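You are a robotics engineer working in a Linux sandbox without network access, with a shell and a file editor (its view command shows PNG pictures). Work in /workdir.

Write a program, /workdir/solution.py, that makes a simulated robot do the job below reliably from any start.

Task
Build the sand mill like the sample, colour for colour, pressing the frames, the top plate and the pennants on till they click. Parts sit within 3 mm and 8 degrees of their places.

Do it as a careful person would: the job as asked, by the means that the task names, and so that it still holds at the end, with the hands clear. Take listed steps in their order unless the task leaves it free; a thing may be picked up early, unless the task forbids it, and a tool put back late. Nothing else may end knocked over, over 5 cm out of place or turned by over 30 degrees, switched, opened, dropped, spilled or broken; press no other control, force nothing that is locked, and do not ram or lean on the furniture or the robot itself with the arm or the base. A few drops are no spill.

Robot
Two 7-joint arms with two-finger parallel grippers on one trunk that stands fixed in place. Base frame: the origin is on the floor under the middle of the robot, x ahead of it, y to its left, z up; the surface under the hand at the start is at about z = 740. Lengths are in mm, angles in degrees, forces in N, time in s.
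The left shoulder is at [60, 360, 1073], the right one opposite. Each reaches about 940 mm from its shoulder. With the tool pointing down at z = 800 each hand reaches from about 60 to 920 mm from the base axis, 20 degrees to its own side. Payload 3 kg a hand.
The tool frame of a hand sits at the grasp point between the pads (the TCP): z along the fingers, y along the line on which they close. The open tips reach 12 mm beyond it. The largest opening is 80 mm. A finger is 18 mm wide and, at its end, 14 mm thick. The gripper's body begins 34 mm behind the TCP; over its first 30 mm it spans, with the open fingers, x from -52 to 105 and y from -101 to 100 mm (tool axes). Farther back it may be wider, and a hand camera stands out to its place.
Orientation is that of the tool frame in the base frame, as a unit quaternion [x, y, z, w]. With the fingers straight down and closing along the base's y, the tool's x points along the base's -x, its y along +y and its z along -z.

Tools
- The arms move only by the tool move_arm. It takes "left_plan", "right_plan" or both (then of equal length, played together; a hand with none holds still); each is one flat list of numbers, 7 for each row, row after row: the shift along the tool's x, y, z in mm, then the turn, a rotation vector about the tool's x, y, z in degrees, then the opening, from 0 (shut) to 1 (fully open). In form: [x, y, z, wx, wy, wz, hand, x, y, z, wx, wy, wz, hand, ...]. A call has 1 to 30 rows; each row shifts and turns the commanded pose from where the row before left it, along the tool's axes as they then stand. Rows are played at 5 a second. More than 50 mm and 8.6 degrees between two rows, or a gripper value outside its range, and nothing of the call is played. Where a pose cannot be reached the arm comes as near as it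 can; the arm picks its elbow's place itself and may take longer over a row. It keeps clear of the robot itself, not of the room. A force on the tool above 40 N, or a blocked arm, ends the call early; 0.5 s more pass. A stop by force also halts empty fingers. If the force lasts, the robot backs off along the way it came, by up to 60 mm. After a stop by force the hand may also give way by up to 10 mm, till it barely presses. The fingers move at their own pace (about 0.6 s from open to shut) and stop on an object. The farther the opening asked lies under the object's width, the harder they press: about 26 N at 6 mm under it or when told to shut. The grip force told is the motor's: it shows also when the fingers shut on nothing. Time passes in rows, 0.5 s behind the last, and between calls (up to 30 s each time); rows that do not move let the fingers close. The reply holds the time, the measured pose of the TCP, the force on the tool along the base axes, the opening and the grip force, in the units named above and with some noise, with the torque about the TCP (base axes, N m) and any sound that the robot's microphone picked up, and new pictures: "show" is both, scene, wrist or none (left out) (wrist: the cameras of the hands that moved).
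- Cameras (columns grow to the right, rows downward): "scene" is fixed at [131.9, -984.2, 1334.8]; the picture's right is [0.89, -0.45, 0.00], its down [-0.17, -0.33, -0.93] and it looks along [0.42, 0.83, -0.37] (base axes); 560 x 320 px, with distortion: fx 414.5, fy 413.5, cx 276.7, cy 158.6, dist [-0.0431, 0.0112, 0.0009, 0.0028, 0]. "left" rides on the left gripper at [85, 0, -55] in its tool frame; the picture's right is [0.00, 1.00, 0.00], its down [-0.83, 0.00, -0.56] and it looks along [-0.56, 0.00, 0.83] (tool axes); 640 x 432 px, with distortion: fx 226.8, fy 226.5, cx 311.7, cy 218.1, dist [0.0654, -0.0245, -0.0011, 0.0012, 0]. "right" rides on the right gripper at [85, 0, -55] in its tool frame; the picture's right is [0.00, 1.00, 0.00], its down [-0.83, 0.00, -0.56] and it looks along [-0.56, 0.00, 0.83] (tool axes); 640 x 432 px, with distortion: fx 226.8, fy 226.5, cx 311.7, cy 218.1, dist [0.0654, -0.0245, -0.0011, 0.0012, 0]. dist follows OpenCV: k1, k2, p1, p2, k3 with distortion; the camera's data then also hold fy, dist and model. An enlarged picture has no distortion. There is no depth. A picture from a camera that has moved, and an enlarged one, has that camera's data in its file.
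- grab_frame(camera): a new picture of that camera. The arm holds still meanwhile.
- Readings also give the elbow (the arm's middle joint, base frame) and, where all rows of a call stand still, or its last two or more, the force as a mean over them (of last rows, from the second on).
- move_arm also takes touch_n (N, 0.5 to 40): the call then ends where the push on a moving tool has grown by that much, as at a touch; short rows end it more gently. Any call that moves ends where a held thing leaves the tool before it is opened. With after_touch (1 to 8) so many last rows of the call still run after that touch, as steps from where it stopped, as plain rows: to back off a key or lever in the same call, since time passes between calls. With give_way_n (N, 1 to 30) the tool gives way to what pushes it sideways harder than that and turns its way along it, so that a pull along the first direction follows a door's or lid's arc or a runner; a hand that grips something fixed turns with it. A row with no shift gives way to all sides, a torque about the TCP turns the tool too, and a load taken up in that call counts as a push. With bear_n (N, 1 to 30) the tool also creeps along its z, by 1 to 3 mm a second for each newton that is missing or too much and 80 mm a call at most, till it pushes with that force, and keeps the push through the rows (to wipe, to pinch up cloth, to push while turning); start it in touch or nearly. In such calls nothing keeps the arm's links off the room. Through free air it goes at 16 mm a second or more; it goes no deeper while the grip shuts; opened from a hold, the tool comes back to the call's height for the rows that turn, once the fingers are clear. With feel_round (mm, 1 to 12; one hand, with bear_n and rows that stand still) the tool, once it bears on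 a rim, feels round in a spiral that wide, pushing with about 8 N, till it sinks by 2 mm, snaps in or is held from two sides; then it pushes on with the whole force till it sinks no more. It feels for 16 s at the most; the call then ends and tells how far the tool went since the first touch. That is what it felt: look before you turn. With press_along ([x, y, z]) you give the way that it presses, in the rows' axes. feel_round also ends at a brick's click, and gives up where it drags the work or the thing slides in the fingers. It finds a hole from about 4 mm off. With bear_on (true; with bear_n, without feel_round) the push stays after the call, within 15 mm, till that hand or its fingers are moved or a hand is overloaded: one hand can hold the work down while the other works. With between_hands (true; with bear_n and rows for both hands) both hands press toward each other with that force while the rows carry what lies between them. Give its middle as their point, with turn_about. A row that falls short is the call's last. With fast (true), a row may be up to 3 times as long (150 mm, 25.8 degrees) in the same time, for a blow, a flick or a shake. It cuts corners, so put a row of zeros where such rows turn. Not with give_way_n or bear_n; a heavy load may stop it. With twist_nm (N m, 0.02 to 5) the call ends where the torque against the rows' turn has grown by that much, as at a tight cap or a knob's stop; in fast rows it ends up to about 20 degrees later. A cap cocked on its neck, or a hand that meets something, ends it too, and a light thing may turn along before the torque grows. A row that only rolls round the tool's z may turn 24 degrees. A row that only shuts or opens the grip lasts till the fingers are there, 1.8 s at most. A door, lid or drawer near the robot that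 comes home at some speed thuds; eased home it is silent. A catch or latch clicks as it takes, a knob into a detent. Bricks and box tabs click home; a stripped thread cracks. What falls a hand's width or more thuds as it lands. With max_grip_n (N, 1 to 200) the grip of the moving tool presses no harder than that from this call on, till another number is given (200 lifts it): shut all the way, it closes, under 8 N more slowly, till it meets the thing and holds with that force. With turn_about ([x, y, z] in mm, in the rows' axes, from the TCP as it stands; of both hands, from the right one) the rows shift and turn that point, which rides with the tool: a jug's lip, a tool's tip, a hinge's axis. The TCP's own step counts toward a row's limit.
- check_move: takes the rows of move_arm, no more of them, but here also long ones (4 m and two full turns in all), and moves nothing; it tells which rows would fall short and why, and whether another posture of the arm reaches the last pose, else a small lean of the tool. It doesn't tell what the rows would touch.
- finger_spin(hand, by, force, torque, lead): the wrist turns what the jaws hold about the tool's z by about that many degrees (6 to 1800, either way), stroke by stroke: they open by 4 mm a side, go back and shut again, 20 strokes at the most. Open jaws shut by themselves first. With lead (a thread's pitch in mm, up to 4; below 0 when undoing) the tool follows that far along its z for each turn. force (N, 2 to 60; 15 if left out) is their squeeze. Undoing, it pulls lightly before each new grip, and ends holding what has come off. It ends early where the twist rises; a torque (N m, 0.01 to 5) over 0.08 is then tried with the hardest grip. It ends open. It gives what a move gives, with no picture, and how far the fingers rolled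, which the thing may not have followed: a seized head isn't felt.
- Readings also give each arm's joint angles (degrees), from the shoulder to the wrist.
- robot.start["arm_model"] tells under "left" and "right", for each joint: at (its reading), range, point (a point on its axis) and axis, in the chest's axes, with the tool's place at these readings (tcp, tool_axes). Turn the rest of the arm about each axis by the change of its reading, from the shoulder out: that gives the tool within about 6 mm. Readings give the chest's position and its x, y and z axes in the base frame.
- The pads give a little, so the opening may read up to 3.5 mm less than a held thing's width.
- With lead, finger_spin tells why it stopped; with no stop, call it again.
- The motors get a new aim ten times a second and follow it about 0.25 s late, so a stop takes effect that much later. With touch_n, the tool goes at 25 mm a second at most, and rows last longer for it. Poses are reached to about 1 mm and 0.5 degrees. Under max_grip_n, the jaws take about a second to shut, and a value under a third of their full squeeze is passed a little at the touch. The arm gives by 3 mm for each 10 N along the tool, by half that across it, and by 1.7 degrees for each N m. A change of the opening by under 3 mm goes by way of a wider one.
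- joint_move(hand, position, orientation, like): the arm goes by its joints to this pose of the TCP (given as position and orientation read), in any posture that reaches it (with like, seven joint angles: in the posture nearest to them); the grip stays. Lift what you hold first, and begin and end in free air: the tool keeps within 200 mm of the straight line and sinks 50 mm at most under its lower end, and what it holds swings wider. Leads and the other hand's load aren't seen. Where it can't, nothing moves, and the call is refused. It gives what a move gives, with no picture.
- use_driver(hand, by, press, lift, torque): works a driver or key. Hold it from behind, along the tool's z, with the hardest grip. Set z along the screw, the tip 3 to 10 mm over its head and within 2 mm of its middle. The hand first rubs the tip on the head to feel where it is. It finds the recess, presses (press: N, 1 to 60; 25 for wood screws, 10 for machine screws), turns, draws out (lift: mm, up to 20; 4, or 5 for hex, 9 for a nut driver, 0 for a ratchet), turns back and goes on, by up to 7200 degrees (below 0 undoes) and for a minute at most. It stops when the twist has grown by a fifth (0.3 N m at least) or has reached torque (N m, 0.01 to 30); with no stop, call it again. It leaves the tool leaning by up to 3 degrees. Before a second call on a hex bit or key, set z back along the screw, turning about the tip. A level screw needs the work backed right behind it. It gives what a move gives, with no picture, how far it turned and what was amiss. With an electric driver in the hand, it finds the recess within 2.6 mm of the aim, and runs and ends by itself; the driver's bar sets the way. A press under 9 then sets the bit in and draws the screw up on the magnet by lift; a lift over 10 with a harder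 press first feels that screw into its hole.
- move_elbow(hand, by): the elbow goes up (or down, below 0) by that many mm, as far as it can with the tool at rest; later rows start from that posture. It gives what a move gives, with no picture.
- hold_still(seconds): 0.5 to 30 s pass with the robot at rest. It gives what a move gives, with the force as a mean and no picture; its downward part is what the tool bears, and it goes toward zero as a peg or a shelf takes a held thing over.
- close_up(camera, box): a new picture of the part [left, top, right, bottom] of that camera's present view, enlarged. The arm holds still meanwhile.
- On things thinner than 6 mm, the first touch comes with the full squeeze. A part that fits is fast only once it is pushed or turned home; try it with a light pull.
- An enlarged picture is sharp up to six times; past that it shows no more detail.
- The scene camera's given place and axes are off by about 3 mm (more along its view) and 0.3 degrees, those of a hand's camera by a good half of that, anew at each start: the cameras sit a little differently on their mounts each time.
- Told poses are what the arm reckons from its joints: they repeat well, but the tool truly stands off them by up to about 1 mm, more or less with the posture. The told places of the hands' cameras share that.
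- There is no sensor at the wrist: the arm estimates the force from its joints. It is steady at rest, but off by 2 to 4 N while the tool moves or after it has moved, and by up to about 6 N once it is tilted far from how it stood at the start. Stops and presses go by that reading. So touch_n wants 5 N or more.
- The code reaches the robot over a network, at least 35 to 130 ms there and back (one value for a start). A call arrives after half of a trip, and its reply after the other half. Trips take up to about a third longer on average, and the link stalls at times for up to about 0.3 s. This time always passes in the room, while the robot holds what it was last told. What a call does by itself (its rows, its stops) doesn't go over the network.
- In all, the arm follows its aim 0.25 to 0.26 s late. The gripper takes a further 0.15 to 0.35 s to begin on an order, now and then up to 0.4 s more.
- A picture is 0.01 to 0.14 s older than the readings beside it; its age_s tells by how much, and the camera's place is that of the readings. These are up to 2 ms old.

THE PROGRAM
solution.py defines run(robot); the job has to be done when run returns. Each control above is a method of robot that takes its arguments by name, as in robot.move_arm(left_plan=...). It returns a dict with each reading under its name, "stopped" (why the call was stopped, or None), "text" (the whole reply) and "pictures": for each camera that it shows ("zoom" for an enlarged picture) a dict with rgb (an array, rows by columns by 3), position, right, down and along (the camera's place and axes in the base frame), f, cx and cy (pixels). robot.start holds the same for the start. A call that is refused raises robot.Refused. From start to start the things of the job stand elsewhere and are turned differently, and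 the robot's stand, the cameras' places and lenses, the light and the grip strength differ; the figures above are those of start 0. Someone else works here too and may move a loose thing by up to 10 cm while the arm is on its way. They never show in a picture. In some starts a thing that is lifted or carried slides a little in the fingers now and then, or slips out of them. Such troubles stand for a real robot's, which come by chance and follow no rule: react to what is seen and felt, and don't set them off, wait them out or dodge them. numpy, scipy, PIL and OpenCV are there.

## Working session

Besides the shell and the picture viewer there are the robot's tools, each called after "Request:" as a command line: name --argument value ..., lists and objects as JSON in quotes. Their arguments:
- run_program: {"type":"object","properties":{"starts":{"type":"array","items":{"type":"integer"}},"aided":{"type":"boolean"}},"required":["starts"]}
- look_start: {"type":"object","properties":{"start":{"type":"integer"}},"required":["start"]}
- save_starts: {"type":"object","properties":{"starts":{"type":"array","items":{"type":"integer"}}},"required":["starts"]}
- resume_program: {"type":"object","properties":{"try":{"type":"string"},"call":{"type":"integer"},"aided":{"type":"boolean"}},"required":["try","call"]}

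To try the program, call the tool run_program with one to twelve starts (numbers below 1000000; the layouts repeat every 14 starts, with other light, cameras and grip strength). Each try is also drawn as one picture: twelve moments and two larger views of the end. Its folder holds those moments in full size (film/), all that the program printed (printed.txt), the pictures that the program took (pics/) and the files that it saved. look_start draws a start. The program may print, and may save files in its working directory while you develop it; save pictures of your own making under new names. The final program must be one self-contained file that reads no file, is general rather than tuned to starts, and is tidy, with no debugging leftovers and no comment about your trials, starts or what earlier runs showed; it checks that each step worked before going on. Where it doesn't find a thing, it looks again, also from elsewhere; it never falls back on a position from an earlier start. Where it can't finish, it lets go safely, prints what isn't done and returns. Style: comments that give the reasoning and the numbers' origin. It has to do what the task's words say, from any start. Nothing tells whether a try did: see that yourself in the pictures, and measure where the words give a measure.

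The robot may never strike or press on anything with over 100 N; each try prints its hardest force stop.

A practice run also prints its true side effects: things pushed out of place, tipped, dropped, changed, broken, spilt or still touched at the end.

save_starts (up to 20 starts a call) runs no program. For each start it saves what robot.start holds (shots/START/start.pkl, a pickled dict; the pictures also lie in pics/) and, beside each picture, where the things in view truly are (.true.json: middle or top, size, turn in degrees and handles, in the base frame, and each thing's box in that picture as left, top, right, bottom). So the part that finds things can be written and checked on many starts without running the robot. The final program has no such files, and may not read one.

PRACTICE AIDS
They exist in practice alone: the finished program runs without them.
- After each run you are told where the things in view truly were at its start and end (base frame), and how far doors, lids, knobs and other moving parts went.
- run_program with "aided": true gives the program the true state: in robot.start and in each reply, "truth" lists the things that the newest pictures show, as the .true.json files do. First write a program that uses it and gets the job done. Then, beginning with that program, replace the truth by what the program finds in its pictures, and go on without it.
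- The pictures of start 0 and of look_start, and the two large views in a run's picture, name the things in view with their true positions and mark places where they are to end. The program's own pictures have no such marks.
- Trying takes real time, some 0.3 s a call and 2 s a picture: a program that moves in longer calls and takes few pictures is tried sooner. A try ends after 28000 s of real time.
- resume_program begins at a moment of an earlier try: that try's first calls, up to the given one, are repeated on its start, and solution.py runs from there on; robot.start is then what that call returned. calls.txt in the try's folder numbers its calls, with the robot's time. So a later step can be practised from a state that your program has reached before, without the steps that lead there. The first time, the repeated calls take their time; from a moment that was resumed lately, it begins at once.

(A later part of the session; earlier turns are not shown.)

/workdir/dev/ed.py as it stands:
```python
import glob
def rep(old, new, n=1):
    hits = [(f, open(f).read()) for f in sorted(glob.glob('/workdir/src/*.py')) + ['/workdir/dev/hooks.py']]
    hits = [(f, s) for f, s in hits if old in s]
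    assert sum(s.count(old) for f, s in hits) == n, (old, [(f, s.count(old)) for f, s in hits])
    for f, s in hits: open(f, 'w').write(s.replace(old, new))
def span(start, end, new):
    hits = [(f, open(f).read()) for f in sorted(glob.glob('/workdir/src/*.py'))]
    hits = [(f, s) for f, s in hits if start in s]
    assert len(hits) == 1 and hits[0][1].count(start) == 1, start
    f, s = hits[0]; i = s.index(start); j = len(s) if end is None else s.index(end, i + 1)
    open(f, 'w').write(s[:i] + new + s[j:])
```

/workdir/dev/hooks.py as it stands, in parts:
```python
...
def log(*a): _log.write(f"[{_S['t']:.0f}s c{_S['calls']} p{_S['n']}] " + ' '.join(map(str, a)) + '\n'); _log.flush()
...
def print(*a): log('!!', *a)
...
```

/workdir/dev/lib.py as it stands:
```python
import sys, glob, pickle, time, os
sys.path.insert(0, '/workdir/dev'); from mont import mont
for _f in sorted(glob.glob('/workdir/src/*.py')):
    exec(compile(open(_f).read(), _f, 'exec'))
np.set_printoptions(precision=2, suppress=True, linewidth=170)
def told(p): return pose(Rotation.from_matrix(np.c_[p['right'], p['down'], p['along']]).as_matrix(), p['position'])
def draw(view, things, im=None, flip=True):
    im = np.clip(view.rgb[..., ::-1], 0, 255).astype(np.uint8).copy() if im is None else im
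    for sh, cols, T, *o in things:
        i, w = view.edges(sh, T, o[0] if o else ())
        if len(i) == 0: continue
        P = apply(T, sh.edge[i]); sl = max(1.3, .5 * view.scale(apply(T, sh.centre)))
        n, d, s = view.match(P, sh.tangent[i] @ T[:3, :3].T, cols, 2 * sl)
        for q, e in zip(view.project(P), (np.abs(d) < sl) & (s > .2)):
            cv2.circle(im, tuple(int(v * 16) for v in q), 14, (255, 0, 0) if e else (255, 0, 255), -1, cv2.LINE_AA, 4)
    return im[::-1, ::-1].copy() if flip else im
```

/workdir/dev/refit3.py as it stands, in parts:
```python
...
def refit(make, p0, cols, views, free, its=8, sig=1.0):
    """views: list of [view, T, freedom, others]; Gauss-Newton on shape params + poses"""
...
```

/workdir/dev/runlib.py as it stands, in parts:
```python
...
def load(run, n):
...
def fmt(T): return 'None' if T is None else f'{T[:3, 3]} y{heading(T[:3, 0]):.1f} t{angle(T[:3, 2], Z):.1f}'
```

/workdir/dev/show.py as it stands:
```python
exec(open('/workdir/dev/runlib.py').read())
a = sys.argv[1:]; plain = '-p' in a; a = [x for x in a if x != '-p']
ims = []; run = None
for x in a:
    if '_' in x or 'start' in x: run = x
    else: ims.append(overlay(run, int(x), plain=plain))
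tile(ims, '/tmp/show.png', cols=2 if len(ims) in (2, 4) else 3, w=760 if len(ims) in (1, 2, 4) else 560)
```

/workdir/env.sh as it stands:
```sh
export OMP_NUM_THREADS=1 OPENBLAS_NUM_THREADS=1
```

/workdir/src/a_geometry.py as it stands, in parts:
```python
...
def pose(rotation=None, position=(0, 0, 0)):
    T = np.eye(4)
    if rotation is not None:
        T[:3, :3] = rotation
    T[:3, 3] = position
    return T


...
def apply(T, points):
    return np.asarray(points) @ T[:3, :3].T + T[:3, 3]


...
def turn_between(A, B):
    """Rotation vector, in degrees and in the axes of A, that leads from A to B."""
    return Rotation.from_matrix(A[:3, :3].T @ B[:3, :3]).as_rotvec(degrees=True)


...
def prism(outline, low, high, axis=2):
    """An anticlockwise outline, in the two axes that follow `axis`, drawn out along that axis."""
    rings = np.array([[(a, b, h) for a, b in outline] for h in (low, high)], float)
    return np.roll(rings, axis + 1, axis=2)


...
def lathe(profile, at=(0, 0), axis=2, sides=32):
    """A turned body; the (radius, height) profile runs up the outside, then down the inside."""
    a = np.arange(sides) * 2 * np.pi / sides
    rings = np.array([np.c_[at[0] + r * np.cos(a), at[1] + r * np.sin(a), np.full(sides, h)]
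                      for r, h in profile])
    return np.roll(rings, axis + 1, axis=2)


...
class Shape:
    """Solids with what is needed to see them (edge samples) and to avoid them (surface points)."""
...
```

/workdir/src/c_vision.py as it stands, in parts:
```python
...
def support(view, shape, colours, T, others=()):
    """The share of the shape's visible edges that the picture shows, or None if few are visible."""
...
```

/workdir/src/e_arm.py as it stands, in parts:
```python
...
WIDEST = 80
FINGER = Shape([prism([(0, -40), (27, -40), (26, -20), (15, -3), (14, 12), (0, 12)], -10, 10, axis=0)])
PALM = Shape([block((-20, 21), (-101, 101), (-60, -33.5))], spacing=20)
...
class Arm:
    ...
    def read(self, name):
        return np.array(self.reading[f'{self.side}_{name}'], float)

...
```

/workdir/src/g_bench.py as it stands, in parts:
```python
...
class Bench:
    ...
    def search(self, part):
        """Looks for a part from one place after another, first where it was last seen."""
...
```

Request:
run_program --starts '[2,1,3]' --aided true

```text
start 2: the program ran to its end; ended at 536 s after 409 calls; force stops 0; side effects: none; picture: runs/012_start2/film.png
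truly, at the start (base frame, mm): white catch pan middle [598.0, -43.0, 760.0], turned 38.0 degrees; purple pail middle [566.0, -142.0, 754.0], turned 21.0 degrees; yellow mill wheel middle [717.0, 208.0, 770.0], turned -90.0 degrees; pink mill wheel middle [634.0, 185.0, 770.0], turned -90.0 degrees; orange mill wheel middle [717.0, 108.0, 770.0], turned -90.0 degrees; yellow hopper middle [690.0, -252.0, 773.0], turned -90.0 degrees; green sieve middle [682.0, -157.0, 760.0], turned -90.0 degrees; blue frame middle [844.0, 108.0, 781.0], turned -150.0 degrees; red frame middle [812.0, 0.0, 781.0], turned -90.0 degrees; green frame middle [790.0, 221.0, 781.0], turned -30.0 degrees; white top plate middle [630.0, 65.0, 761.0], turned -90.0 degrees; red pennant middle [834.0, -83.0, 782.0], turned -16.0 degrees; red pennant middle [620.0, -255.0, 782.0], turned -90.0 degrees; sample mill middle [793.0, -211.0, 878.0], turned -90.0 degrees; teal mill foot middle [715.0, -21.0, 767.0], turned -90.0 degrees; mill work board middle [718.0, -20.0, 751.0], turned -90.0 degrees
truly, at the end (base frame, mm): white catch pan middle [716.0, 1.0, 765.0], turned 90.0 degrees; purple pail middle [715.0, -63.0, 771.0], turned 21.0 degrees; yellow mill wheel middle [716.0, 0.0, 805.0], turned -91.0 degrees; pink mill wheel middle [715.0, -2.0, 857.0], turned -91.0 degrees; orange mill wheel middle [715.0, -2.0, 910.0], turned -92.0 degrees; yellow hopper middle [746.0, -249.0, 777.0], turned -122.0 degrees; green sieve middle [717.0, 5.0, 952.0], turned -106.0 degrees; blue frame middle [715.0, 1.0, 805.0], turned 89.0 degrees; red frame middle [715.0, 1.0, 857.0], turned -91.0 degrees; green frame middle [715.0, 1.0, 910.0], turned -92.0 degrees; white top plate middle [715.0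, 1.0, 942.0], turned -92.0 degrees; red pennant middle [834.0, -83.0, 782.0], turned -16.0 degrees; red pennant middle [714.0, -50.0, 974.0], turned -94.0 degrees

start 1: the program ran to its end; ended at 286 s after 248 calls; force stops 0; side effects: none; picture: runs/012_start1/film.png
truly, at the start (base frame, mm): white catch pan middle [580.0, -147.0, 757.0], turned -99.0 degrees; purple pail middle [648.0, -171.0, 766.0], turned 89.0 degrees; yellow mill wheel middle [717.0, 108.0, 770.0], turned -90.0 degrees; pink mill wheel middle [601.0, 127.0, 770.0], turned 113.0 degrees; orange mill wheel middle [717.0, 8.0, 770.0], turned -90.0 degrees; yellow hopper middle [654.0, -354.0, 772.0], turned -88.0 degrees; green sieve middle [682.0, -257.0, 760.0], turned -90.0 degrees; blue frame middle [843.0, 17.0, 781.0], turned -64.0 degrees; red frame middle [814.0, -153.0, 781.0], turned 103.0 degrees; green frame middle [834.0, 134.0, 781.0], turned -129.0 degrees; white top plate middle [621.0, 16.0, 761.0], turned 31.0 degrees; red pennant middle [589.0, -264.0, 782.0], turned -151.0 degrees; red pennant middle [571.0, -364.0, 770.0], turned 157.0 degrees; sample mill middle [793.0, -311.0, 878.0], turned -90.0 degrees; teal mill foot middle [715.0, -121.0, 767.0], turned -90.0 degrees; mill work board middle [718.0, -120.0, 751.0], turned -90.0 degrees
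truly, at the end (base frame, mm): white catch pan middle [716.0, -101.0, 765.0], turned -90.0 degrees; purple pail middle [715.0, -165.0, 771.0], turned 86.0 degrees; yellow mill wheel middle [715.0, -101.0, 805.0], turned -90.0 degrees; pink mill wheel middle [598.0, 126.0, 770.0], turned 113.0 degrees; orange mill wheel middle [717.0, 8.0, 770.0], turned -90.0 degrees; yellow hopper middle [654.0, -354.0, 772.0], turned -88.0 degrees; green sieve middle [682.0, -257.0, 760.0], turned -90.0 degrees; blue frame middle [715.0, -101.0, 805.0], turned -90.0 degrees; red frame middle [814.0, -153.0, 781.0], turned 103.0 degrees; green frame middle [834.0, 134.0, 781.0], turned -129.0 degrees; white top plate middle [621.0, 16.0, 761.0], turned 31.0 degrees; red pennant middle [589.0, -264.0, 782.0], turned -151.0 degrees; red pennant middle [571.0, -364.0, 770.0], turned 157.0 degrees

start 3: the program ran to its end; ended at 191 s after 146 calls; force stops 0; side effects: none; picture: runs/012_start3/film.png
truly, at the start (base frame, mm): white catch pan middle [585.0, -133.0, 759.0], turned -122.0 degrees; purple pail middle [571.0, 66.0, 754.0], turned -19.0 degrees; yellow mill wheel middle [717.0, 208.0, 770.0], turned -90.0 degrees; pink mill wheel middle [617.0, 243.0, 770.0], turned -45.0 degrees; orange mill wheel middle [717.0, 108.0, 770.0], turned -90.0 degrees; yellow hopper middle [690.0, -252.0, 773.0], turned -90.0 degrees; green sieve middle [701.0, -126.0, 760.0], turned 0.0 degrees; blue frame middle [834.0, 115.0, 781.0], turned -145.0 degrees; red frame middle [861.0, -10.0, 777.0], turned 82.0 degrees; green frame middle [837.0, 226.0, 781.0], turned -75.0 degrees; white top plate middle [630.0, 65.0, 761.0], turned -90.0 degrees; red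 pennant middle [796.0, -106.0, 782.0], turned 62.0 degrees; red pennant middle [607.0, -249.0, 782.0], turned 9.0 degrees; sample mill middle [793.0, -211.0, 878.0], turned -90.0 degrees; paddle wheel axle middle [675.0, -409.0, 770.0], turned -90.0 degrees; teal mill foot middle [715.0, -21.0, 767.0], turned -90.0 degrees
truly, at the end (base frame, mm): white catch pan middle [715.0, 1.0, 765.0], turned -90.0 degrees; purple pail middle [716.0, -64.0, 771.0], turned -64.0 degrees; yellow mill wheel middle [716.0, 0.0, 805.0], turned -90.0 degrees; pink mill wheel middle [615.0, 241.0, 770.0], turned -45.0 degrees; orange mill wheel middle [717.0, 108.0, 770.0], turned -90.0 degrees; yellow hopper middle [690.0, -252.0, 773.0], turned -90.0 degrees; green sieve middle [701.0, -126.0, 760.0], turned 0.0 degrees; blue frame middle [716.0, 0.0, 805.0], turned 90.0 degrees; red frame middle [861.0, -10.0, 777.0], turned 82.0 degrees; green frame middle [837.0, 226.0, 781.0], turned -75.0 degrees; white top plate middle [630.0, 65.0, 761.0], turned -90.0 degrees; red pennant middle [796.0, -106.0, 782.0], turned 62.0 degrees; red pennant middle [607.0, -249.0, 782.0], turned 9.0 degrees
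```

```bash
cd /workdir; cat > dev/lg.sh <<'E'
#!/bin/bash
# lg.sh RUN [pattern to drop]
grep -v -E "${2:-identify}" /workdir/runs/$1/log.txt | grep -v -E '^\s+[~^]+$|in <lambda>|old = getattr|, in _$' | sed -E 's/ +/ /g; s/\[ /[/g; s/ \]/]/g' | cut -c1-${W:-170}
E
chmod +x dev/lg.sh; dev/lg.sh 012_start2; for s in 1 3; do echo; dev/lg.sh 012_start$s 'identify|base|held|lower True'; done
```

```text
[0s c10 p10] foot [716.2 -20.1 -1.2] y-90.0 t0.1 mounts [2.6 -1.1 2.2] [1. 1.8 -1.1]
[13s c14 p11] foot [-0.2 -0.6 -0.5] y0.2 t0.0 mounts [2.6 -1.1 2.2] [1. 1.8 -1.1]
[43s c27 p22] sample blue yellow red pink green orange
[53s c37 p30] MOVE white pan seat right cost 3.3 w50 [22. -118. 17.] yaw127 pitch0 roll-0 -> [-20. 0. 22.] yaw-180 pitch-0 roll0
[62s c39 p31] measure white pan [22.8 -117.7 -0.5] y127.4 t0.0 moved[0.4 -0.2 -0.3] s0.70 err[0.3 -0. -0.5]
[69s c45 p32] held d [0. -0.5 0.3] [0.4 -0.8 0.4] gap 49.2 s0.71 err[0.4 -0.4 -1.5]
[72s c47 p33] held d [0.2 0.1 -0.] [-0.2 0.7 -0.5] gap 49.2 s0.71 err[0.1 -0.8 -0.1]
[72s c48 p34] base teal foot [-0.2 -0.9 -1.] y-0.0 t0.0 d [-0.2 -0.9 -1.] s0.87 err[-1.3 -0.3 -1.]
[88s c63 p34] lower True off [-0.3 1. 0.7] F [-1. -1.1 4.7] calls 15
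[92s c68 p35] MOVE purple pail seat right cost 0.0 w32 [121. -150. 14.] yaw165 pitch-0 roll0 -> [44. -1. 29.] yaw165 pitch0 roll0
[96s c70 p36] measure purple pail [121.8 -150.1 -11.8] y9.3 t0.0 moved[1. -0.3 0.1] s0.65 err[0.5 0.1 0.2]
[103s c76 p37] held d [-0.2 -0.6 0.5] [-0.1 -0.3 -0.] gap 31.5 s0.68 err[0.9 0.1 -0.4]
[107s c78 p38] held d [0. 0.1 -0.] [-0.1 0. -0.] gap 31.0 s0.72 err[0.7 -0.5 -0.2]
[107s c79 p39] base teal foot [-0.6 -0.4 -1.] y-0.3 t0.0 d [-0.3 0.5 0.] s0.78 err[-1.7 0.2 -1.]
[116s c87 p39] lower True off [0. -0. 1.] F [-4.1 -0.2 6.8] calls 8
[125s c93 p40] MOVE blue frame seat left cost 6.8 w48 [-112. 103. 46.] yaw120 pitch20 roll-0 -> [-51. -0. 69.] yaw-0 pitch20 roll-0
[130s c95 p41] measure blue frame [-127.6 129.2 -0.5] y120.1 t0.0 moved[-0.4 0.1 -0.4] s0.73 err[-0.3 0.2 -0.5]
[137s c101 p42] held d [0.3 0.2 -0.2] [0.1 -0.1 -0.] gap 47.5 s0.75 err[-0.1 -0.5 -0.6]
[142s c103 p43] held d [-0.3 0.1 0.3] [-0.1 -0. 0.] gap 47.5 s0.62 err[0.2 -0.1 -0.9]
[142s c104 p44] base teal foot [-0.3 -0.2 -1.9] y-0.1 t0.0 d [0.3 0.2 -0.9] s0.74 err[-0.4 0.4 -1.9]
[148s c110 p44] heard snap
[148s c110 p44] lower True off [0.1 0.1 0.9] F [-3.8 -2.1 6.5] calls 6
[152s c114 p44] MOVE yellow wheel seat left cost 0.4 w76 [-228. 2. 22.] yaw90 pitch-0 roll-0 -> [-20. -0. 55.] yaw90 pitch-0 roll-0
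[157s c116 p45] measure yellow wheel [-228.2 2.4 18.] y-0.3 t2.0 moved[-0.7 0. -0.] s0.78 err[-0.3 -0.2 -0.]
[164s c122 p46] held d [-0.3 -0.6 -0.] [0.6 -0. 0.] gap 75.0 s0.76 err[-0.4 -0.2 -1.1]
[167s c124 p47] held d [0.1 -0. 0.1] [0. 0. -0.1] gap 75.0 s0.77 err[-0.5 -0.3 -0.8]
[167s c125 p48] base blue frame [-20.8 0.2 23.2] y0.0 t0.0 d [-0.5 0.3 1.1] s0.88 err[-0.9 0.6 -0.8]
[180s c140 p48] lower True off [-0.1 -0. 0.3] F [-2.2 1.3 5.8] calls 15
[184s c145 p49] MOVE red frame seat left cost 6.5 w70 [-19. 95. 37.] yaw-90 pitch-30 roll0 -> [-21. -2. 112.] yaw-90 pitch-30 roll-0
[191s c147 p50] measure red frame [-19.8 97.3 -0.4] y-0.3 t0.0 moved[-0.4 0.3 -0.1] s0.50 err[-0.4 0.8 -0.4]
[203s c153 p51] held d [0.7 -0.4 -0.8] [0. 0.2 -0.1] gap 69.8 s0.61 err[-0.6 0.9 -0.6]
[205s c155 p52] held d [-0. -0. -0.1] [0. -0.1 0.1] gap 69.8 s0.55 err[-0.2 0.9 -0.6]
[205s c156 p53] base blue frame [-20.7 1.2 23.3] y-0.0 t0.0 d [0.1 1.1 0.2] s0.81 err[0.2 0.7 -0.7]
[211s c162 p53] heard snap
[211s c162 p53] lower True off [-0.1 0. 0.5] F [-4.8 0. 3.2] calls 6
[215s c166 p53] MOVE pink wheel seat left cost 0.4 w76 [-205. -80. 22.] yaw90 pitch0 roll-0 -> [-21. 1. 108.] yaw90 pitch-0 roll0
[223s c168 p54] measure pink wheel [-205.6 -80.8 17.5] y179.7 t1.8 moved[-0.8 -0.4 -0.5] s0.81 err[-0.3 -0.3 -0.5]
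[230s c174 p55] held d [-0. -0.5 -0.2] [0.3 0. -0.1] gap 75.2 s0.79 err[-0.5 -0.2 -0.4]
[234s c176 p56] held d [0. -0. 0.1] [0.1 -0. 0.1] gap 75.2 s0.77 err[0.2 -1. -0.4]
[234s c177 p57] base red frame [-20.7 0. 75.4] y0.2 t0.0 d [0.1 -1.2 0.1] s0.82 err[0.2 -0.5 -0.6]
[246s c192 p57] lower True off [-0.3 -0.4 0.2] F [0.1 -2.2 5.1] calls 15
[250s c197 p58] MOVE green frame seat left cost 0.6 w70 [-240. 75. 46.] yaw-31 pitch-0 roll0 -> [-21. 0. 174.] yaw-90 pitch-0 roll-0
[256s c199 p59] measure green frame [-240.9 75.8 -0.6] y59.6 t0.0 moved[-0.6 0.4 -0.3] s0.81 err[-0.4 0.2 -0.6]
[263s c205 p60] held d [0.1 0.4 0.2] [0. 0.2 0.1] gap 69.8 s0.78 err[0.4 0.5 -1.6]
[267s c207 p61] held d [-0. -0. -0.] [0. -0.1 -0.] gap 69.8 s0.78 err[-0.1 0.6 -0.8]
[267s c208 p62] base red frame [-20.8 1. 75.] y0.0 t0.0 d [-0.1 1. -0.4] s0.85 err[0.1 0.5 -1.]
[273s c215 p62] heard snap
[273s c215 p62] lower True off [-0.2 0.3 0.5] F [-2.6 1.1 6.1] calls 7
[277s c219 p62] MOVE orange wheel seat left cost 4.1 w36 [-140. 3. 21.] yaw-0 pitch0 roll0 -> [-33. 1. 160.] yaw0 pitch0 roll0
[283s c221 p63] measure orange wheel [-129.4 2.7 17.9] y-180.0 t2.1 moved[-1.9 0.3 -0.] s0.78 err[-1.5 0.7 -0.1]
[290s c227 p64] held d [-0.3 -0.5 0.7] [-0. 0.1 -0.1] gap 34.5 s0.84 err[-0.8 0.6 -0.7]
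[293s c229 p65] held d [0. -0. 0.] [0. 0.1 0.3] gap 34.5 s0.81 err[-1.4 0.6 -0.]
[293s c230 p66] base green frame [-21. 0.7 126.9] y-0.0 t0.0 d [-0.2 -0.3 -0.1] s0.86 err[-0.1 0.2 -1.1]
[305s c244 p66] lower True off [-0.1 -0.3 0.9] F [-1.4 -1.3 4.1] calls 14
[309s c249 p67] MOVE white top plate seat left cost 6.4 w48 [-95. -85. 12.] yaw-0 pitch0 roll-0 -> [-31. 1. 192.] yaw-0 pitch-0 roll-0
[314s c251 p68] measure white top plate [-86.4 -85. -0.9] y-0.3 t0.0 moved[-1.2 -0.1 -0.3] s0.85 err[-1.1 0.1 -0.9]
[321s c257 p69] held d [-0.4 -0.2 0.1] [0.1 0.2 0.] gap 47.5 s0.82 err[-0.5 0.5 -0.4]
[324s c259 p70] held d [-0.1 -0. 0.] [0. 0. 0.1] gap 47.5 s0.84 err[-0.2 -0.5 -1.2]
[324s c260 p71] base green frame [-21.3 0.8 126.5] y-0.1 t0.0 d [-0.3 0.1 -0.4] s0.78 err[-0.4 0.3 -1.5]
[330s c266 p71] heard snap
[330s c266 p71] lower True off [0.2 -0.3 0.9] F [-2.3 0.3 5.1] calls 6
[338s c271 p71] MOVE yellow hopper seat right cost 0.7 w54 [232. -26. 38.] yaw150 pitch0 roll-0 -> [-21. 1. 217.] yaw165 pitch0 roll-0
[343s c273 p72] measure yellow hopper [232. -27. 0.3] y-0.1 t0.0 moved[-0.5 -0.9 -0.1] s0.77 err[0. -0.3 -0.7]
[349s c279 p73] held d [-0.1 0.7 -0.3] [-0.7 -0.1 0.] gap 53.2 s0.78 err[-0. -0.2 -1.]
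[353s c280 p73] heard thud
[353s c280 p73] STOP right stopped in row 12 (right hand): the held thing left the tool; the commanded pose is now the measured one [] [145. -16. 256.] yaw155 pitch-0 rol
[353s c280 p73] !! yellow hopper: stopped in row 12 (right hand): the held thing left the tool; the commanded pose is now the measured one
[359s c285 p75] !! yellow hopper: no grasp is within reach
[367s c287 p75] !! yellow hopper: no grasp is within reach
[371s c290 p75] MOVE green sieve seat right cost 0.4 w54 [137. -34. 20.] yaw105 pitch0 roll-0 -> [-21. 1. 233.] yaw90 pitch0 roll0
[376s c292 p76] measure green sieve [137.1 -34.9 -0.3] y-0.1 t0.0 moved[0.5 -0.6 -0.4] s0.77 err[0.2 -0.6 0.2]
[383s c298 p77] held d [-0.3 -0.1 1.8] [0.6 -0. 0.] gap 51.5 s0.74 err[-0.4 -0.3 -0.8]
[387s c300 p78] held d [0. -0. -0.] [-0. 0. 0.] gap 51.5 s0.75 err[-0.6 -0.2 -1.2]
[387s c301 p79] base yellow hopper [228.7 29.9 5.1] y-33.2 t0.0 d [0.6 4.3 -39.4] s0.05 err[-0.5 0.6 0.1]
[394s c310 p79] lower True off [0.8 -0.1 -4.4] F [-0.4 0.2 1.7] calls 9
[398s c314 p80] !! green sieve: it does not sit right
[432s c334 p88] !! green sieve: it was not found
[465s c354 p96] !! green sieve: it was not found
[468s c357 p96] MOVE red pennant seat right cost 0.1 w4 [228. -97. 30.] yaw162 pitch-0 roll-0 -> [23. 1. 219.] yaw165 pitch0 roll-0
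[474s c359 p97] measure red pennant [228.4 -96.8 -0.] y0.8 t0.0 moved[0.4 -0.2 -0.1] s0.71 err[0.6 0. 0.5]
[481s c365 p98] held d [1.1 0.2 -1.] [0.8 -3.4 -2.] gap 3.5 s0.60 err[3.1 -0.8 -0.1]
[485s c367 p99] held d [1. 0.1 -1.] [-0.1 -0.8 0.3] gap 3.5 s0.74 err[4.4 -1.9 1.7]
[485s c368 p100] base white top plate [-20.7 -0.1 179.2] y-0.1 t0.0 d [0.6 -0.9 0.7] s0.74 err[0.2 -0.6 -0.8]
[489s c372 p100] heard pop
[494s c374 p100] heard pop
[497s c377 p100] heard pop
[497s c377 p100] lower False off [-1.4 0.9 3.4] F [-2.3 1.2 11.8] calls 9
[499s c380 p101] held d [-0. 0. 0.] [-0. 0.1 0.1] gap 3.5 s0.70 err[4.7 -1.3 1.7]
[499s c381 p102] base white top plate [-21.6 0.3 180.1] y-1.2 t0.0 d [-0.9 0.4 0.9] s0.67 err[-0.7 -0.2 -1.9]
[501s c383 p102] heard snap, snap
[505s c386 p102] heard pop
[510s c390 p102] lower False off [-0.7 0.3 2.8] F [-1.8 -1. 7.6] calls 9
[513s c393 p103] held d [0.1 -0. 0.] [0. 0.2 0.2] gap 3.5 s0.69 err[4.6 -1.3 2.2]
[513s c394 p104] base white top plate [-20.3 -0.5 181.4] y-1.8 t0.0 d [1.3 -0.8 1.3] s0.77 err[-0.4 -0. -1.6]
[517s c399 p104] heard snap
[517s c399 p104] lower True off [-0.1 -0.2 2.7] F [-0.6 0.3 2.5] calls 5
[521s c402 p104] !! red pennant: no grasp is within reach
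[524s c404 p104] !! red pennant: no grasp is within reach
[528s c406 p104] !! red pennant: no grasp is within reach
[536s c409 p104] !! Not done: ['yellow hopper', 'green sieve', 'red pennant']
[536s c409 p104] END cpu 95

[0s c10 p10] foot [713.9 -121.3 -0.9] y-90.3 t1.0 mounts [-0.8 1. 0.9] [1.4 2.2 2.]
[12s c14 p11] foot [-1.4 -0.6 0.3] y0.0 t1.8 mounts [-0.8 1. 0.9] [1.4 2.2 2.]
[40s c27 p22] sample blue yellow red pink green orange
[46s c36 p29] MOVE white pan seat right cost 4.6 w50 [28. -136. 14.] yaw171 pitch3 roll-19 -> [-20. 0. 22.] yaw-180 pitch-0 roll0
[57s c38 p30] measure white pan [27.7 -129.9 -3.7] y171.0 t19.5 moved[0.1 0.1 -0.8] s0.68 err[-0.1 0.6 -1.2]
[66s c47 p33] !! white pan: it has slipped too far in the fingers
[78s c59 p34] MOVE white pan seat right cost 3.5 w50 [-17. -89. 16.] yaw150 pitch-20 roll-0 -> [-21. 2. 20.] yaw-180 pitch-20 roll0
[81s c61 p35] measure white pan [-15.2 -89.6 -0.7] y150.0 t0.0 moved[0.2 -0.2 0.1] s0.67 err[0.1 -0.3 -0.7]
[105s c83 p38] lower False off [-0. 0.2 3.1] F [-1.6 -0.8 7.3] calls 13
[122s c100 p40] lower False off [0.8 0.7 3.1] F [-0.7 -1.2 4.3] calls 13
[140s c117 p42] lower False off [-0.8 0.6 2.9] F [-0.3 2.1 5.7] calls 13
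[152s c127 p44] lower False off [0.6 0.8 19.8] F [-0.2 -2.3 6.] calls 6
[152s c128 p44] !! white pan: it would not go home
[164s c140 p45] MOVE white pan seat right cost 3.5 w50 [-16. -89. 16.] yaw150 pitch-20 roll-0 -> [-20. 1. 20.] yaw-180 pitch-20 roll-0
[166s c142 p46] measure white pan [-14.6 -89.9 -0.6] y150.3 t0.0 moved[0.2 -0.2 0.3] s0.66 err[0.8 -0.5 -0.6]
[188s c167 p50] MOVE purple pail seat right cost 0.1 w32 [51. -66. 27.] yaw167 pitch1 roll-3 -> [46. 2. 29.] yaw165 pitch0 roll-0
[192s c169 p51] measure purple pail [52. -65.2 0.] y10.9 t0.0 moved[0.8 -1. -0.7] s0.68 err[0.6 -0.2 0.]
[209s c189 p55] MOVE blue frame seat right cost 7.7 w70 [-130. 116. 29.] yaw117 pitch20 roll-0 -> [-18. -14. 52.] yaw90 pitch20 roll-0
[214s c191 p56] measure blue frame [-137.8 129.4 -1.1] y26.5 t0.0 moved[-0.7 0.2 -0.8] s0.78 err[-0.2 0.4 -1.1]
[231s c207 p59] heard snap
[234s c211 p59] MOVE yellow wheel seat right cost 1.2 w76 [-228. 1. 21.] yaw-90 pitch-15 roll0 -> [-19. 3. 55.] yaw-90 pitch-0 roll0
[243s c213 p60] measure yellow wheel [-227.9 3.8 17.5] y0.3 t2.1 moved[0.4 2. -0.3] s0.79 err[0. 1.3 -0.5]
[269s c241 p64] !! red frame: no grasp is within reach
[273s c243 p64] !! red frame: no grasp is within reach
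[276s c245 p64] !! red frame: no grasp is within reach
[286s c248 p64] !! Not done: ['red frame', 'pink wheel', 'green frame', 'orange wheel', 'white top plate', 'yellow hopper', 'green sieve', 'red pennant', 'red pennant']
[286s c248 p64] END cpu 58

[0s c10 p10] foot [715.8 -20.2 -1.3] y-89.9 t0.1 mounts [-0.3 -0.7 1.8] [0.1 -0.3 1.2]
[13s c14 p11] foot [0.5 -1. -0.3] y-0.0 t1.3 mounts [-0.3 -0.7 1.8] [0.1 -0.3 1.2]
[43s c28 p23] sample blue yellow red pink green orange
[50s c36 p29] MOVE white pan seat right cost 1.8 w50 [111. -134. 15.] yaw148 pitch11 roll-18 -> [-20. 0. 22.] yaw180 pitch-0 roll0
[60s c38 p30] measure white pan [112.4 -126.8 -1.7] y147.4 t19.9 moved[0.7 0.4 -0.6] s0.70 err[0.1 0.4 -1.1]
[84s c64 p34] MOVE purple pail seat right cost 0.3 w32 [-87. -144. 14.] yaw-135 pitch-0 roll0 -> [43. -0. 29.] yaw180 pitch0 roll-0
[88s c66 p35] measure purple pail [-86.1 -143. -12.] y1.2 t0.0 moved[0.8 0.6 -0.2] s0.49 err[0.6 0.8 -0.]
[118s c88 p39] MOVE blue frame seat left cost 6.3 w48 [-118. 95. 46.] yaw125 pitch10 roll-0 -> [-50. 1. 69.] yaw-0 pitch10 roll0
[123s c90 p40] measure blue frame [-135.5 118.9 -1.2] y125.1 t0.0 moved[-0.1 -0.4 -0.9] s0.76 err[0.1 -0.4 -1.2]
[141s c105 p43] heard snap
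[144s c109 p43] MOVE yellow wheel seat left cost 0.4 w76 [-228. 2. 22.] yaw90 pitch-0 roll-0 -> [-20. 0. 54.] yaw90 pitch-0 roll-0
[150s c111 p44] measure yellow wheel [-228.6 1.9 17.4] y-0.0 t1.9 moved[-0.6 0. -0.6] s0.80 err[0. -0.4 -0.6]
[176s c139 p48] !! red frame: no grasp is within reach
[180s c141 p48] !! red frame: no grasp is within reach
[184s c143 p48] !! red frame: no grasp is within reach
[191s c146 p48] !! Not done: ['red frame', 'pink wheel', 'green frame', 'orange wheel', 'white top plate', 'yellow hopper', 'green sieve', 'red pennant', 'red pennant']
[191s c146 p48] END cpu 55
```

```bash
cd /workdir && . ./env.sh; dev/lg.sh 012_start1 | sed -n 4,34p; python3 dev/show.py 012_start1 32 37 38 012_start2 75 99 100
```

```text
[46s c36 p29] MOVE white pan seat right cost 4.6 w50 [28. -136. 14.] yaw171 pitch3 roll-19 -> [-20. 0. 22.] yaw-180 pitch-0 roll0
[57s c38 p30] measure white pan [27.7 -129.9 -3.7] y171.0 t19.5 moved[0.1 0.1 -0.8] s0.68 err[-0.1 0.6 -1.2]
[64s c44 p31] held d [-0.1 -1.3 -0.7] [1.6 0.2 -0.4] gap 49.0 s0.69 err[0.3 0.8 -0.6]
[66s c46 p32] held d [0.5 0.3 0.1] [-1.1 0.5 -1.1] gap 49.0 s0.68 err[-0.1 -0.4 -1.2]
[66s c47 p33] base teal foot [-0.1 1.9 -1.5] y0.5 t0.0 d [-0.1 1.9 -1.5] s0.88 err[-1.2 0.2 -1.5]
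[66s c47 p33] !! white pan: it has slipped too far in the fingers
[70s c50 p34] held d [-0.2 -0.4 -0.1] [1. -0.3 1.1] gap 49.0 s0.72 err[0.4 -0.3 -0.9]
[75s c55 p34] lower True off [-0.1 0.9 -0.9] F [-0.7 -1.2 -0.3] calls 5
[78s c59 p34] MOVE white pan seat right cost 3.5 w50 [-17. -89. 16.] yaw150 pitch-20 roll-0 -> [-21. 2. 20.] yaw-180 pitch-20 roll0
[81s c61 p35] measure white pan [-15.2 -89.6 -0.7] y150.0 t0.0 moved[0.2 -0.2 0.1] s0.67 err[0.1 -0.3 -0.7]
[88s c67 p36] held d [-0.1 -1.2 -0.6] [0.5 0.3 0.1] gap 49.3 s0.70 err[0.3 -0.2 -1.5]
[90s c69 p37] held d [-0.1 0.1 0.] [-0.1 -0.1 -0.2] gap 49.3 s0.69 err[0.3 -0.2 -0.8]
[90s c70 p38] base teal foot [0.6 1.7 -1.5] y0.4 t0.0 d [0.6 -0.2 -0.] s0.87 err[-0.6 -0. -1.5]
[105s c83 p38] lower False off [-0. 0.2 3.1] F [-1.6 -0.8 7.3] calls 13
[107s c86 p39] held d [0. 0. -0.] [-0. 0. 0.] gap 49.3 s0.68 err[0.7 0.1 -0.9]
[107s c87 p40] base teal foot [0.5 1.3 -1.7] y0.5 t0.0 d [-0. -0.4 -0.1] s0.88 err[-0.6 -0.4 -1.7]
[122s c100 p40] lower False off [0.8 0.7 3.1] F [-0.7 -1.2 4.3] calls 13
[124s c103 p41] held d [0. -0. 0.] [0. -0. 0.1] gap 49.3 s0.68 err[0.8 -0.1 -1.]
[124s c104 p42] base teal foot [1.2 1.3 -1.5] y0.4 t0.0 d [0.7 0. 0.1] s0.87 err[-1. -0.4 -1.5]
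[140s c117 p42] lower False off [-0.8 0.6 2.9] F [-0.3 2.1 5.7] calls 13
[142s c120 p43] held d [0. 0. 0.] [-0. 0.1 -0.] gap 49.3 s0.67 err[0.1 -0.3 -0.5]
[142s c121 p44] base teal foot [1.1 1.6 -1.5] y0.4 t0.0 d [-0. 0.3 0.] s0.88 err[0. -0.1 -1.5]
[152s c127 p44] lower False off [0.6 0.8 19.8] F [-0.2 -2.3 6.] calls 6
[152s c128 p44] !! white pan: it would not go home
[156s c131 p45] held d [-0. -0.1 0.] [0.2 -0. 0.3] gap 49.3 s0.71 err[0.7 -0.8 -0.8]
[160s c136 p45] lower True off [0.6 0.6 -1.1] F [-2.1 0. 4.2] calls 5
[164s c140 p45] MOVE white pan seat right cost 3.5 w50 [-16. -89. 16.] yaw150 pitch-20 roll-0 -> [-20. 1. 20.] yaw-180 pitch-20 roll-0
[166s c142 p46] measure white pan [-14.6 -89.9 -0.6] y150.3 t0.0 moved[0.2 -0.2 0.3] s0.66 err[0.8 -0.5 -0.6]
[173s c148 p47] held d [-0.2 0.3 -0.6] [0.1 0. 0.2] gap 49.3 s0.69 err[0.5 -0.6 -0.9]
[175s c150 p48] held d [-0. 0.1 -0.] [-0.2 -0. -0.3] gap 49.3 s0.69 err[0.9 -0.1 -0.8]
[175s c151 p49] base teal foot [1.7 2.2 -1.8] y0.4 t0.0 d [0.6 0.5 -0.3] s0.87 err[0.6 0.4 -1.8]
```

View /tmp/show.png

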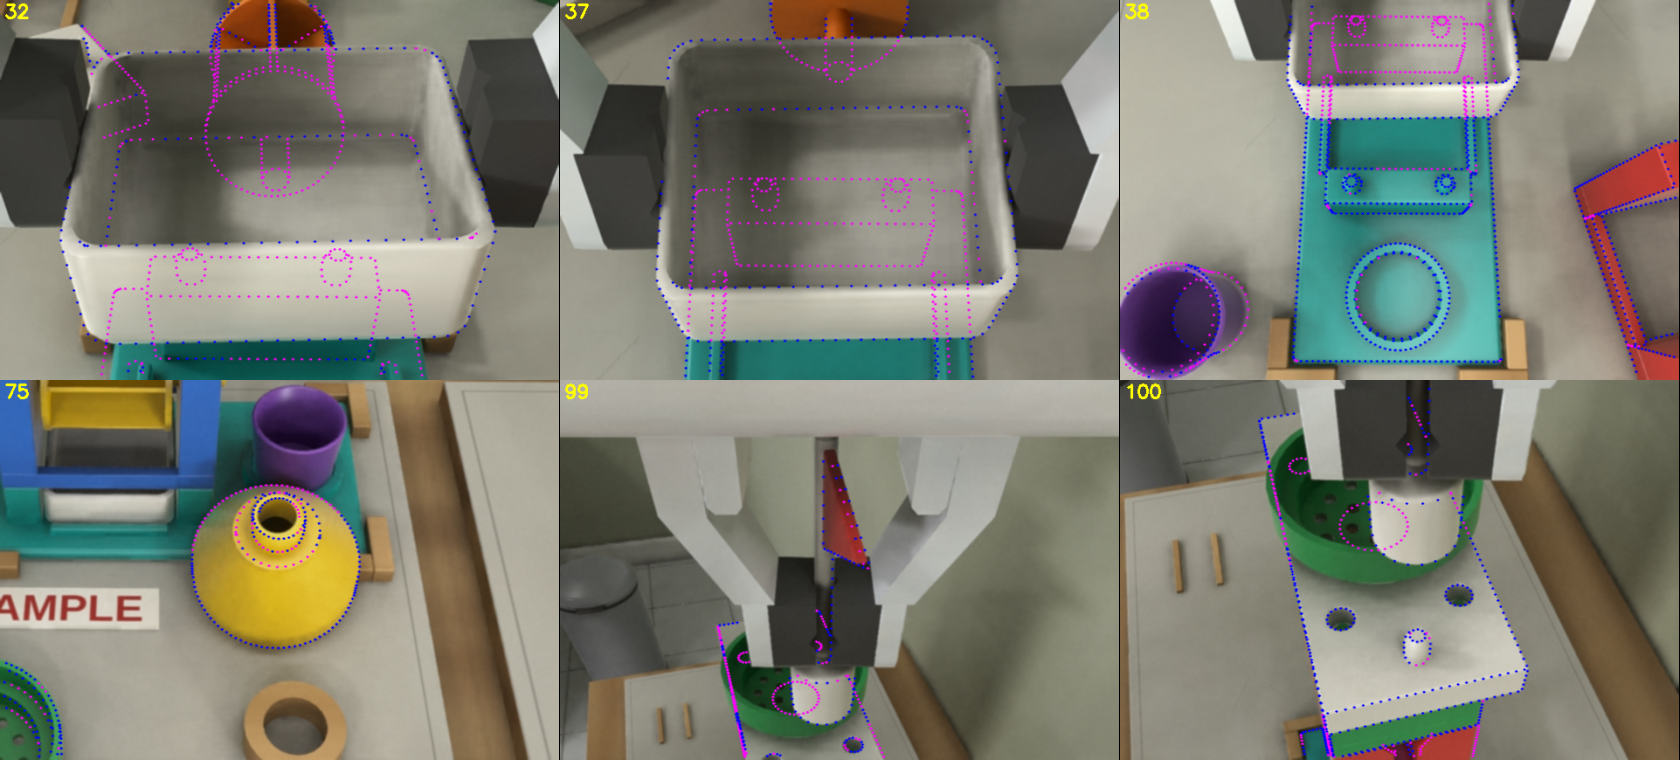

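```bash
cd /workdir && . ./env.sh && cat > /tmp/t.py <<'E'
exec(open('/workdir/dev/runlib.py').read())
ims=[]
v,d = load('012_start2', 98); e = load('012_start2', 100)[1]
for h in (d['held'], e['held']):
    print(h[:3,3], turn_between(d['held'],h)); im = draw(v, [(PENNANT.shape, ('white','red'), d['tool'] @ h)]); print(im.shape); H,W=im.shape[:2]
    ims.append(cv2.resize(im[:, W//2-H//4:W//2+H//4],None,fx=900/H,fy=900/H,interpolation=cv2.INTER_CUBIC))
v,d = load('012_start2', 97); T=fit(v,PENNANT.shape,('white','red'),d['parts'][-2].pose); print(fmt(T))
im=draw(v,[(PENNANT.shape,('white','red'),T)]); H,W=im.shape[:2]
ims.append(cv2.resize(im[:, W//2-H//4:W//2+H//4],None,fx=900/H,fy=900/H,interpolation=cv2.INTER_CUBIC))
cv2.imwrite('/tmp/show.png', np.hstack(ims))
for n in (97,98,99,101):
    d=load('012_start2',n)[1]
    print([(apply(inv(d['tool'])@inv(d['work']), t['centre']), t) for t in d['truth'] if 'pennant' in t['name']])
E
python3 /tmp/t.py
```

```text
[ 0.05 -0.22 30.3 ] [0. 0. 0.]
(435, 640, 3)
[ 2.16  0.   28.23] [1.84 3.83 1.67]
(435, 640, 3)
[228.18 -96.71  -0.1 ] y1.7 t1.1
[(array([-220.98, -155.22,   55.56]), {'name': 'red pennant', 'centre': [834.0, -83.0, 782.0], 'size': [30.0, 16.0, 61.0], 'yaw': -16.0, 'tilt': 0, 'foot_top_z': [752.0, 813.0]}), (array([ 6.49, -1.47, 56.11]), {'name': 'red pennant', 'centre': [620.0, -255.0, 782.0], 'size': [30.0, 16.0, 61.0], 'yaw': -90.0, 'tilt': 0, 'foot_top_z': [752.0, 813.0]})]
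[(array([-212.35, -168.03,   52.47]), {'name': 'red pennant', 'centre': [834.0, -83.0, 782.0], 'size': [30.0, 16.0, 61.0], 'yaw': -16.0, 'tilt': 0, 'foot_top_z': [752.0, 813.0]}), (array([ 6.41, -1.59, -0.89]), {'name': 'red pennant', 'centre': [620.0, -255.0, 837.0], 'size': [30.0, 16.0, 61.0], 'yaw': -90.0, 'tilt': 0, 'foot_top_z': [806.0, 867.0]})]
[(array([  10.9 , -124.22,  230.  ]), {'name': 'red pennant', 'centre': [834.0, -83.0, 782.0], 'size': [30.0, 16.0, 61.0], 'yaw': -16.0, 'tilt': 0, 'foot_top_z': [752.0, 813.0]}), (array([ 6.34, -2.26,  0.08]), {'name': 'red pennant', 'centre': [715.0, -49.0, 1011.0], 'size': [30.0, 16.0, 61.0], 'yaw': -91.0, 'tilt': 1, 'foot_top_z': [981.0, 1042.0]})]
[(array([  -6.49, -127.28,  225.7 ]), {'name': 'red pennant', 'centre': [834.0, -83.0, 782.0], 'size': [30.0, 16.0, 61.0], 'yaw': -16.0, 'tilt': 0, 'foot_top_z': [752.0, 813.0]}), (array([ 5.98, -1.42, -0.4 ]), {'name': 'red pennant', 'centre': [717.0, -45.0, 1010.0], 'size': [30.0, 16.0, 61.0], 'yaw': -92.0, 'tilt': 4, 'foot_top_z': [978.0, 1041.0]})]
```

View /tmp/show.png

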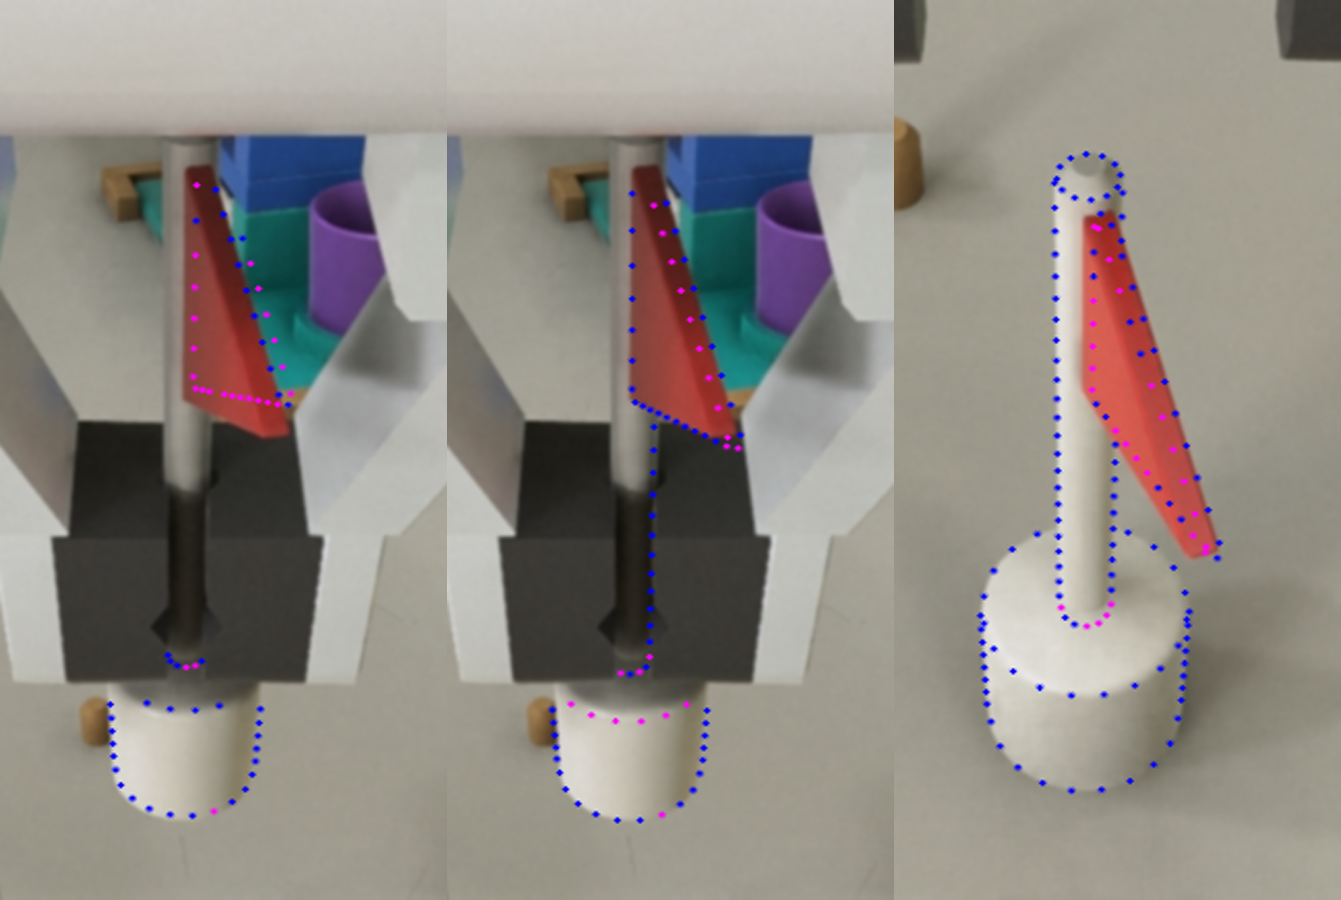

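```bash
cd /workdir && . ./env.sh && python3 - <<'E'
exec(open('dev/ed.py').read())
rep("FINGER = Shape([prism([(0, -40), (27, -40), (26, -20), (15, -3), (14, 12), (0, 12)], -10, 10, axis=0)])",
    "FINGER = Shape([prism([(4, -40), (27, -40), (26, -20), (15, -3), (14, 12), (0, 12), (0, -4), (4, -5)],\n                      -10, 10, axis=0)])")
E
grep pennant runs/012_start[123]/log.txt | grep ' 12 ->' | cut -c1-150
cat > /tmp/t.py <<'E'
exec(open('/workdir/dev/refit3.py').read())
import re
views=[]; ref=[]; C=('white','red')
def make(p): 
    z0,z1,zt,xt,th,h,rb,top,rp = p
    return Shape([lathe([(rb, 0), (rb, h)], sides=20), lathe([(rp, h), (rp, top)], sides=12), prism([(z0, 1.8), (z1, 1.8), (zt, xt)], -th, th, axis=1)])
p0=(42,60,51,21.8,.9,16,7.95,60.7,2); sh=make(p0)
h=load('012_start2', 98)[1]['held']
for n in (98,99,101):
    v,d = load('012_start2', n); views.append([v, d['tool']@h, (1,)*3+(3,)*3, ()]); ref.append((d['tool'], h))
v,d = load('012_start2', 97); T=fit(v,sh,C,d['parts'][-2].pose); views.append([v,T,(5,5,1,.05,.05,5),()]); ref.append((pose(),T))
for s in '123':
    for l in open(f'runs/012_start{s}/log.txt'):
        m=re.search(r'p(\d+)\].*12 -> red pennant 0.[678]',l)
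        if m:
            v,d=load(f'012_start{s}',int(m[1])); e=load(f'012_start{s}',int(m[1])+1)[1]
            for a,b in zip(d['parts'][-2:],e['parts'][-2:]):
                if a.pose is None and b.pose is not None: views.append([v,b.pose,(5,5,.3,.05,.05,5),e['things'](b)]); ref.append((pose(),b.pose))
p, sh = refit(make, p0, C, views, (1,1,1,1,1,1,.1,1,.1), its=10)
for V,(t,h) in zip(views,ref): print((inv(t)@V[1]-h)[:3,3], turn_between(h, inv(t)@V[1]), V[1][:3,3], support(V[0], sh, C, V[1]))
def cr(im):
    H,W=im.shape[:2]; return cv2.resize(im[:, W//2-H//4:W//2+H//4],None,fx=700/H,fy=700/H,interpolation=cv2.INTER_CUBIC)[:700]
cv2.imwrite('/tmp/show.png', np.hstack([cr(draw(V[0],[(sh,C,V[1])])) for V in views[1:2]+views[3:7]]))
E
python3 /tmp/t.py | tail -12
```

```text
runs/012_start1/log.txt:[14s c25 p21]   identify [ 144. -124.   31.] 12 -> red pennant 0.81 [ 141.  -117.8    0.1] y-63.6 t0.0 err[-0.8 -0.4  0.6] 0.7
runs/012_start1/log.txt:[40s c29 p24]   identify [ 245. -141.   19.] 12 -> red pennant 0.71 [ 247.8 -134.9  -11.9] y-108.9 t0.0 err[ 0.7 -0.5  0.6] 0.
runs/012_start2/log.txt:[15s c25 p21]   identify [-57.  72.  34.] 12 -> red pennant 0.35 [-59.5  56.6  59.1] y-14.0 t163.8 err[-114.4  -54.9   -0.2] 2
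runs/012_start2/log.txt:[43s c29 p24]   identify [235. -97.  30.] 12 -> red pennant 0.86 [228.  -96.6   0.1] y-2.6 t0.0 err[ 0.2 -0.2  0.6] 0.6s
runs/012_start2/log.txt:[43s c30 p25]   identify [ 65. 117.  30.] 12 -> red pennant 0.79 [ 62.6 110.6   0. ] y71.3 t0.0 err[ 1.2 -1.   0.5] 0.6s
runs/012_start3/log.txt:[15s c19 p15]   identify [85. 79. 30.] 12 -> red pennant 0.76 [91.1 76.5  0.1] y154.2 t0.0 err[-0.5 -1.6  0.6] 0.4s
runs/012_start3/log.txt:[15s c26 p22]   identify [85. 79. 31.] 12 -> red pennant 0.76 [91.1 76.5  0.1] y154.3 t0.0 err[-0.5 -1.6  0.6] 0.7s
8 [43.15 58.78 50.82 21.66  1.06 14.97  8.06 60.14  2.03] 0.073
9 [43.15 58.78 50.82 21.66  1.06 14.97  8.06 60.14  2.03] 0.073
[-0.52  0.25  1.22] [-0.12 -0.08 -0.68] [227.6  -96.84  52.57] 0.8924275451549173
[-0.14  0.24  0.94] [-0.17 -0.03 -1.22] [ 22.15  -1.01 227.86] 0.9475899448695989
[-0.22  0.27  1.02] [-0.24 -0.2  -1.18] [ 20.81   0.59 225.95] 0.9284753903772736
[-1.31  0.41 -1.17] [-0.04  0.05 -0.36] [227.63 -96.51  -1.3 ] 0.9535314897220352
[ 0.23  0.15 -0.11] [-0.01  0.01  3.02] [ 141.22 -117.63    0.03] 0.9532424288917983
[0.03 0.05 0.18] [-0.01 -0.01 -3.78] [ 247.83 -134.89  -11.76] 0.9519430984633428
[ 0.07  0.12 -0.06] [-0.01 -0.06  2.51] [228.02 -96.5    0.06] 0.9532373636157199
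[-0.11  0.33 -0.03] [-0.04 -0.04  2.97] [ 62.54 110.97  -0.03] 0.8312645168889059
[0.1  0.39 0.04] [ 0.01 -0.04 -3.01] [91.19 76.86  0.1 ] 0.8299067753288204
[0.08 0.37 0.05] [ 0.01 -0.05 -3.12] [91.17 76.84  0.11] 0.8198667679179866
```

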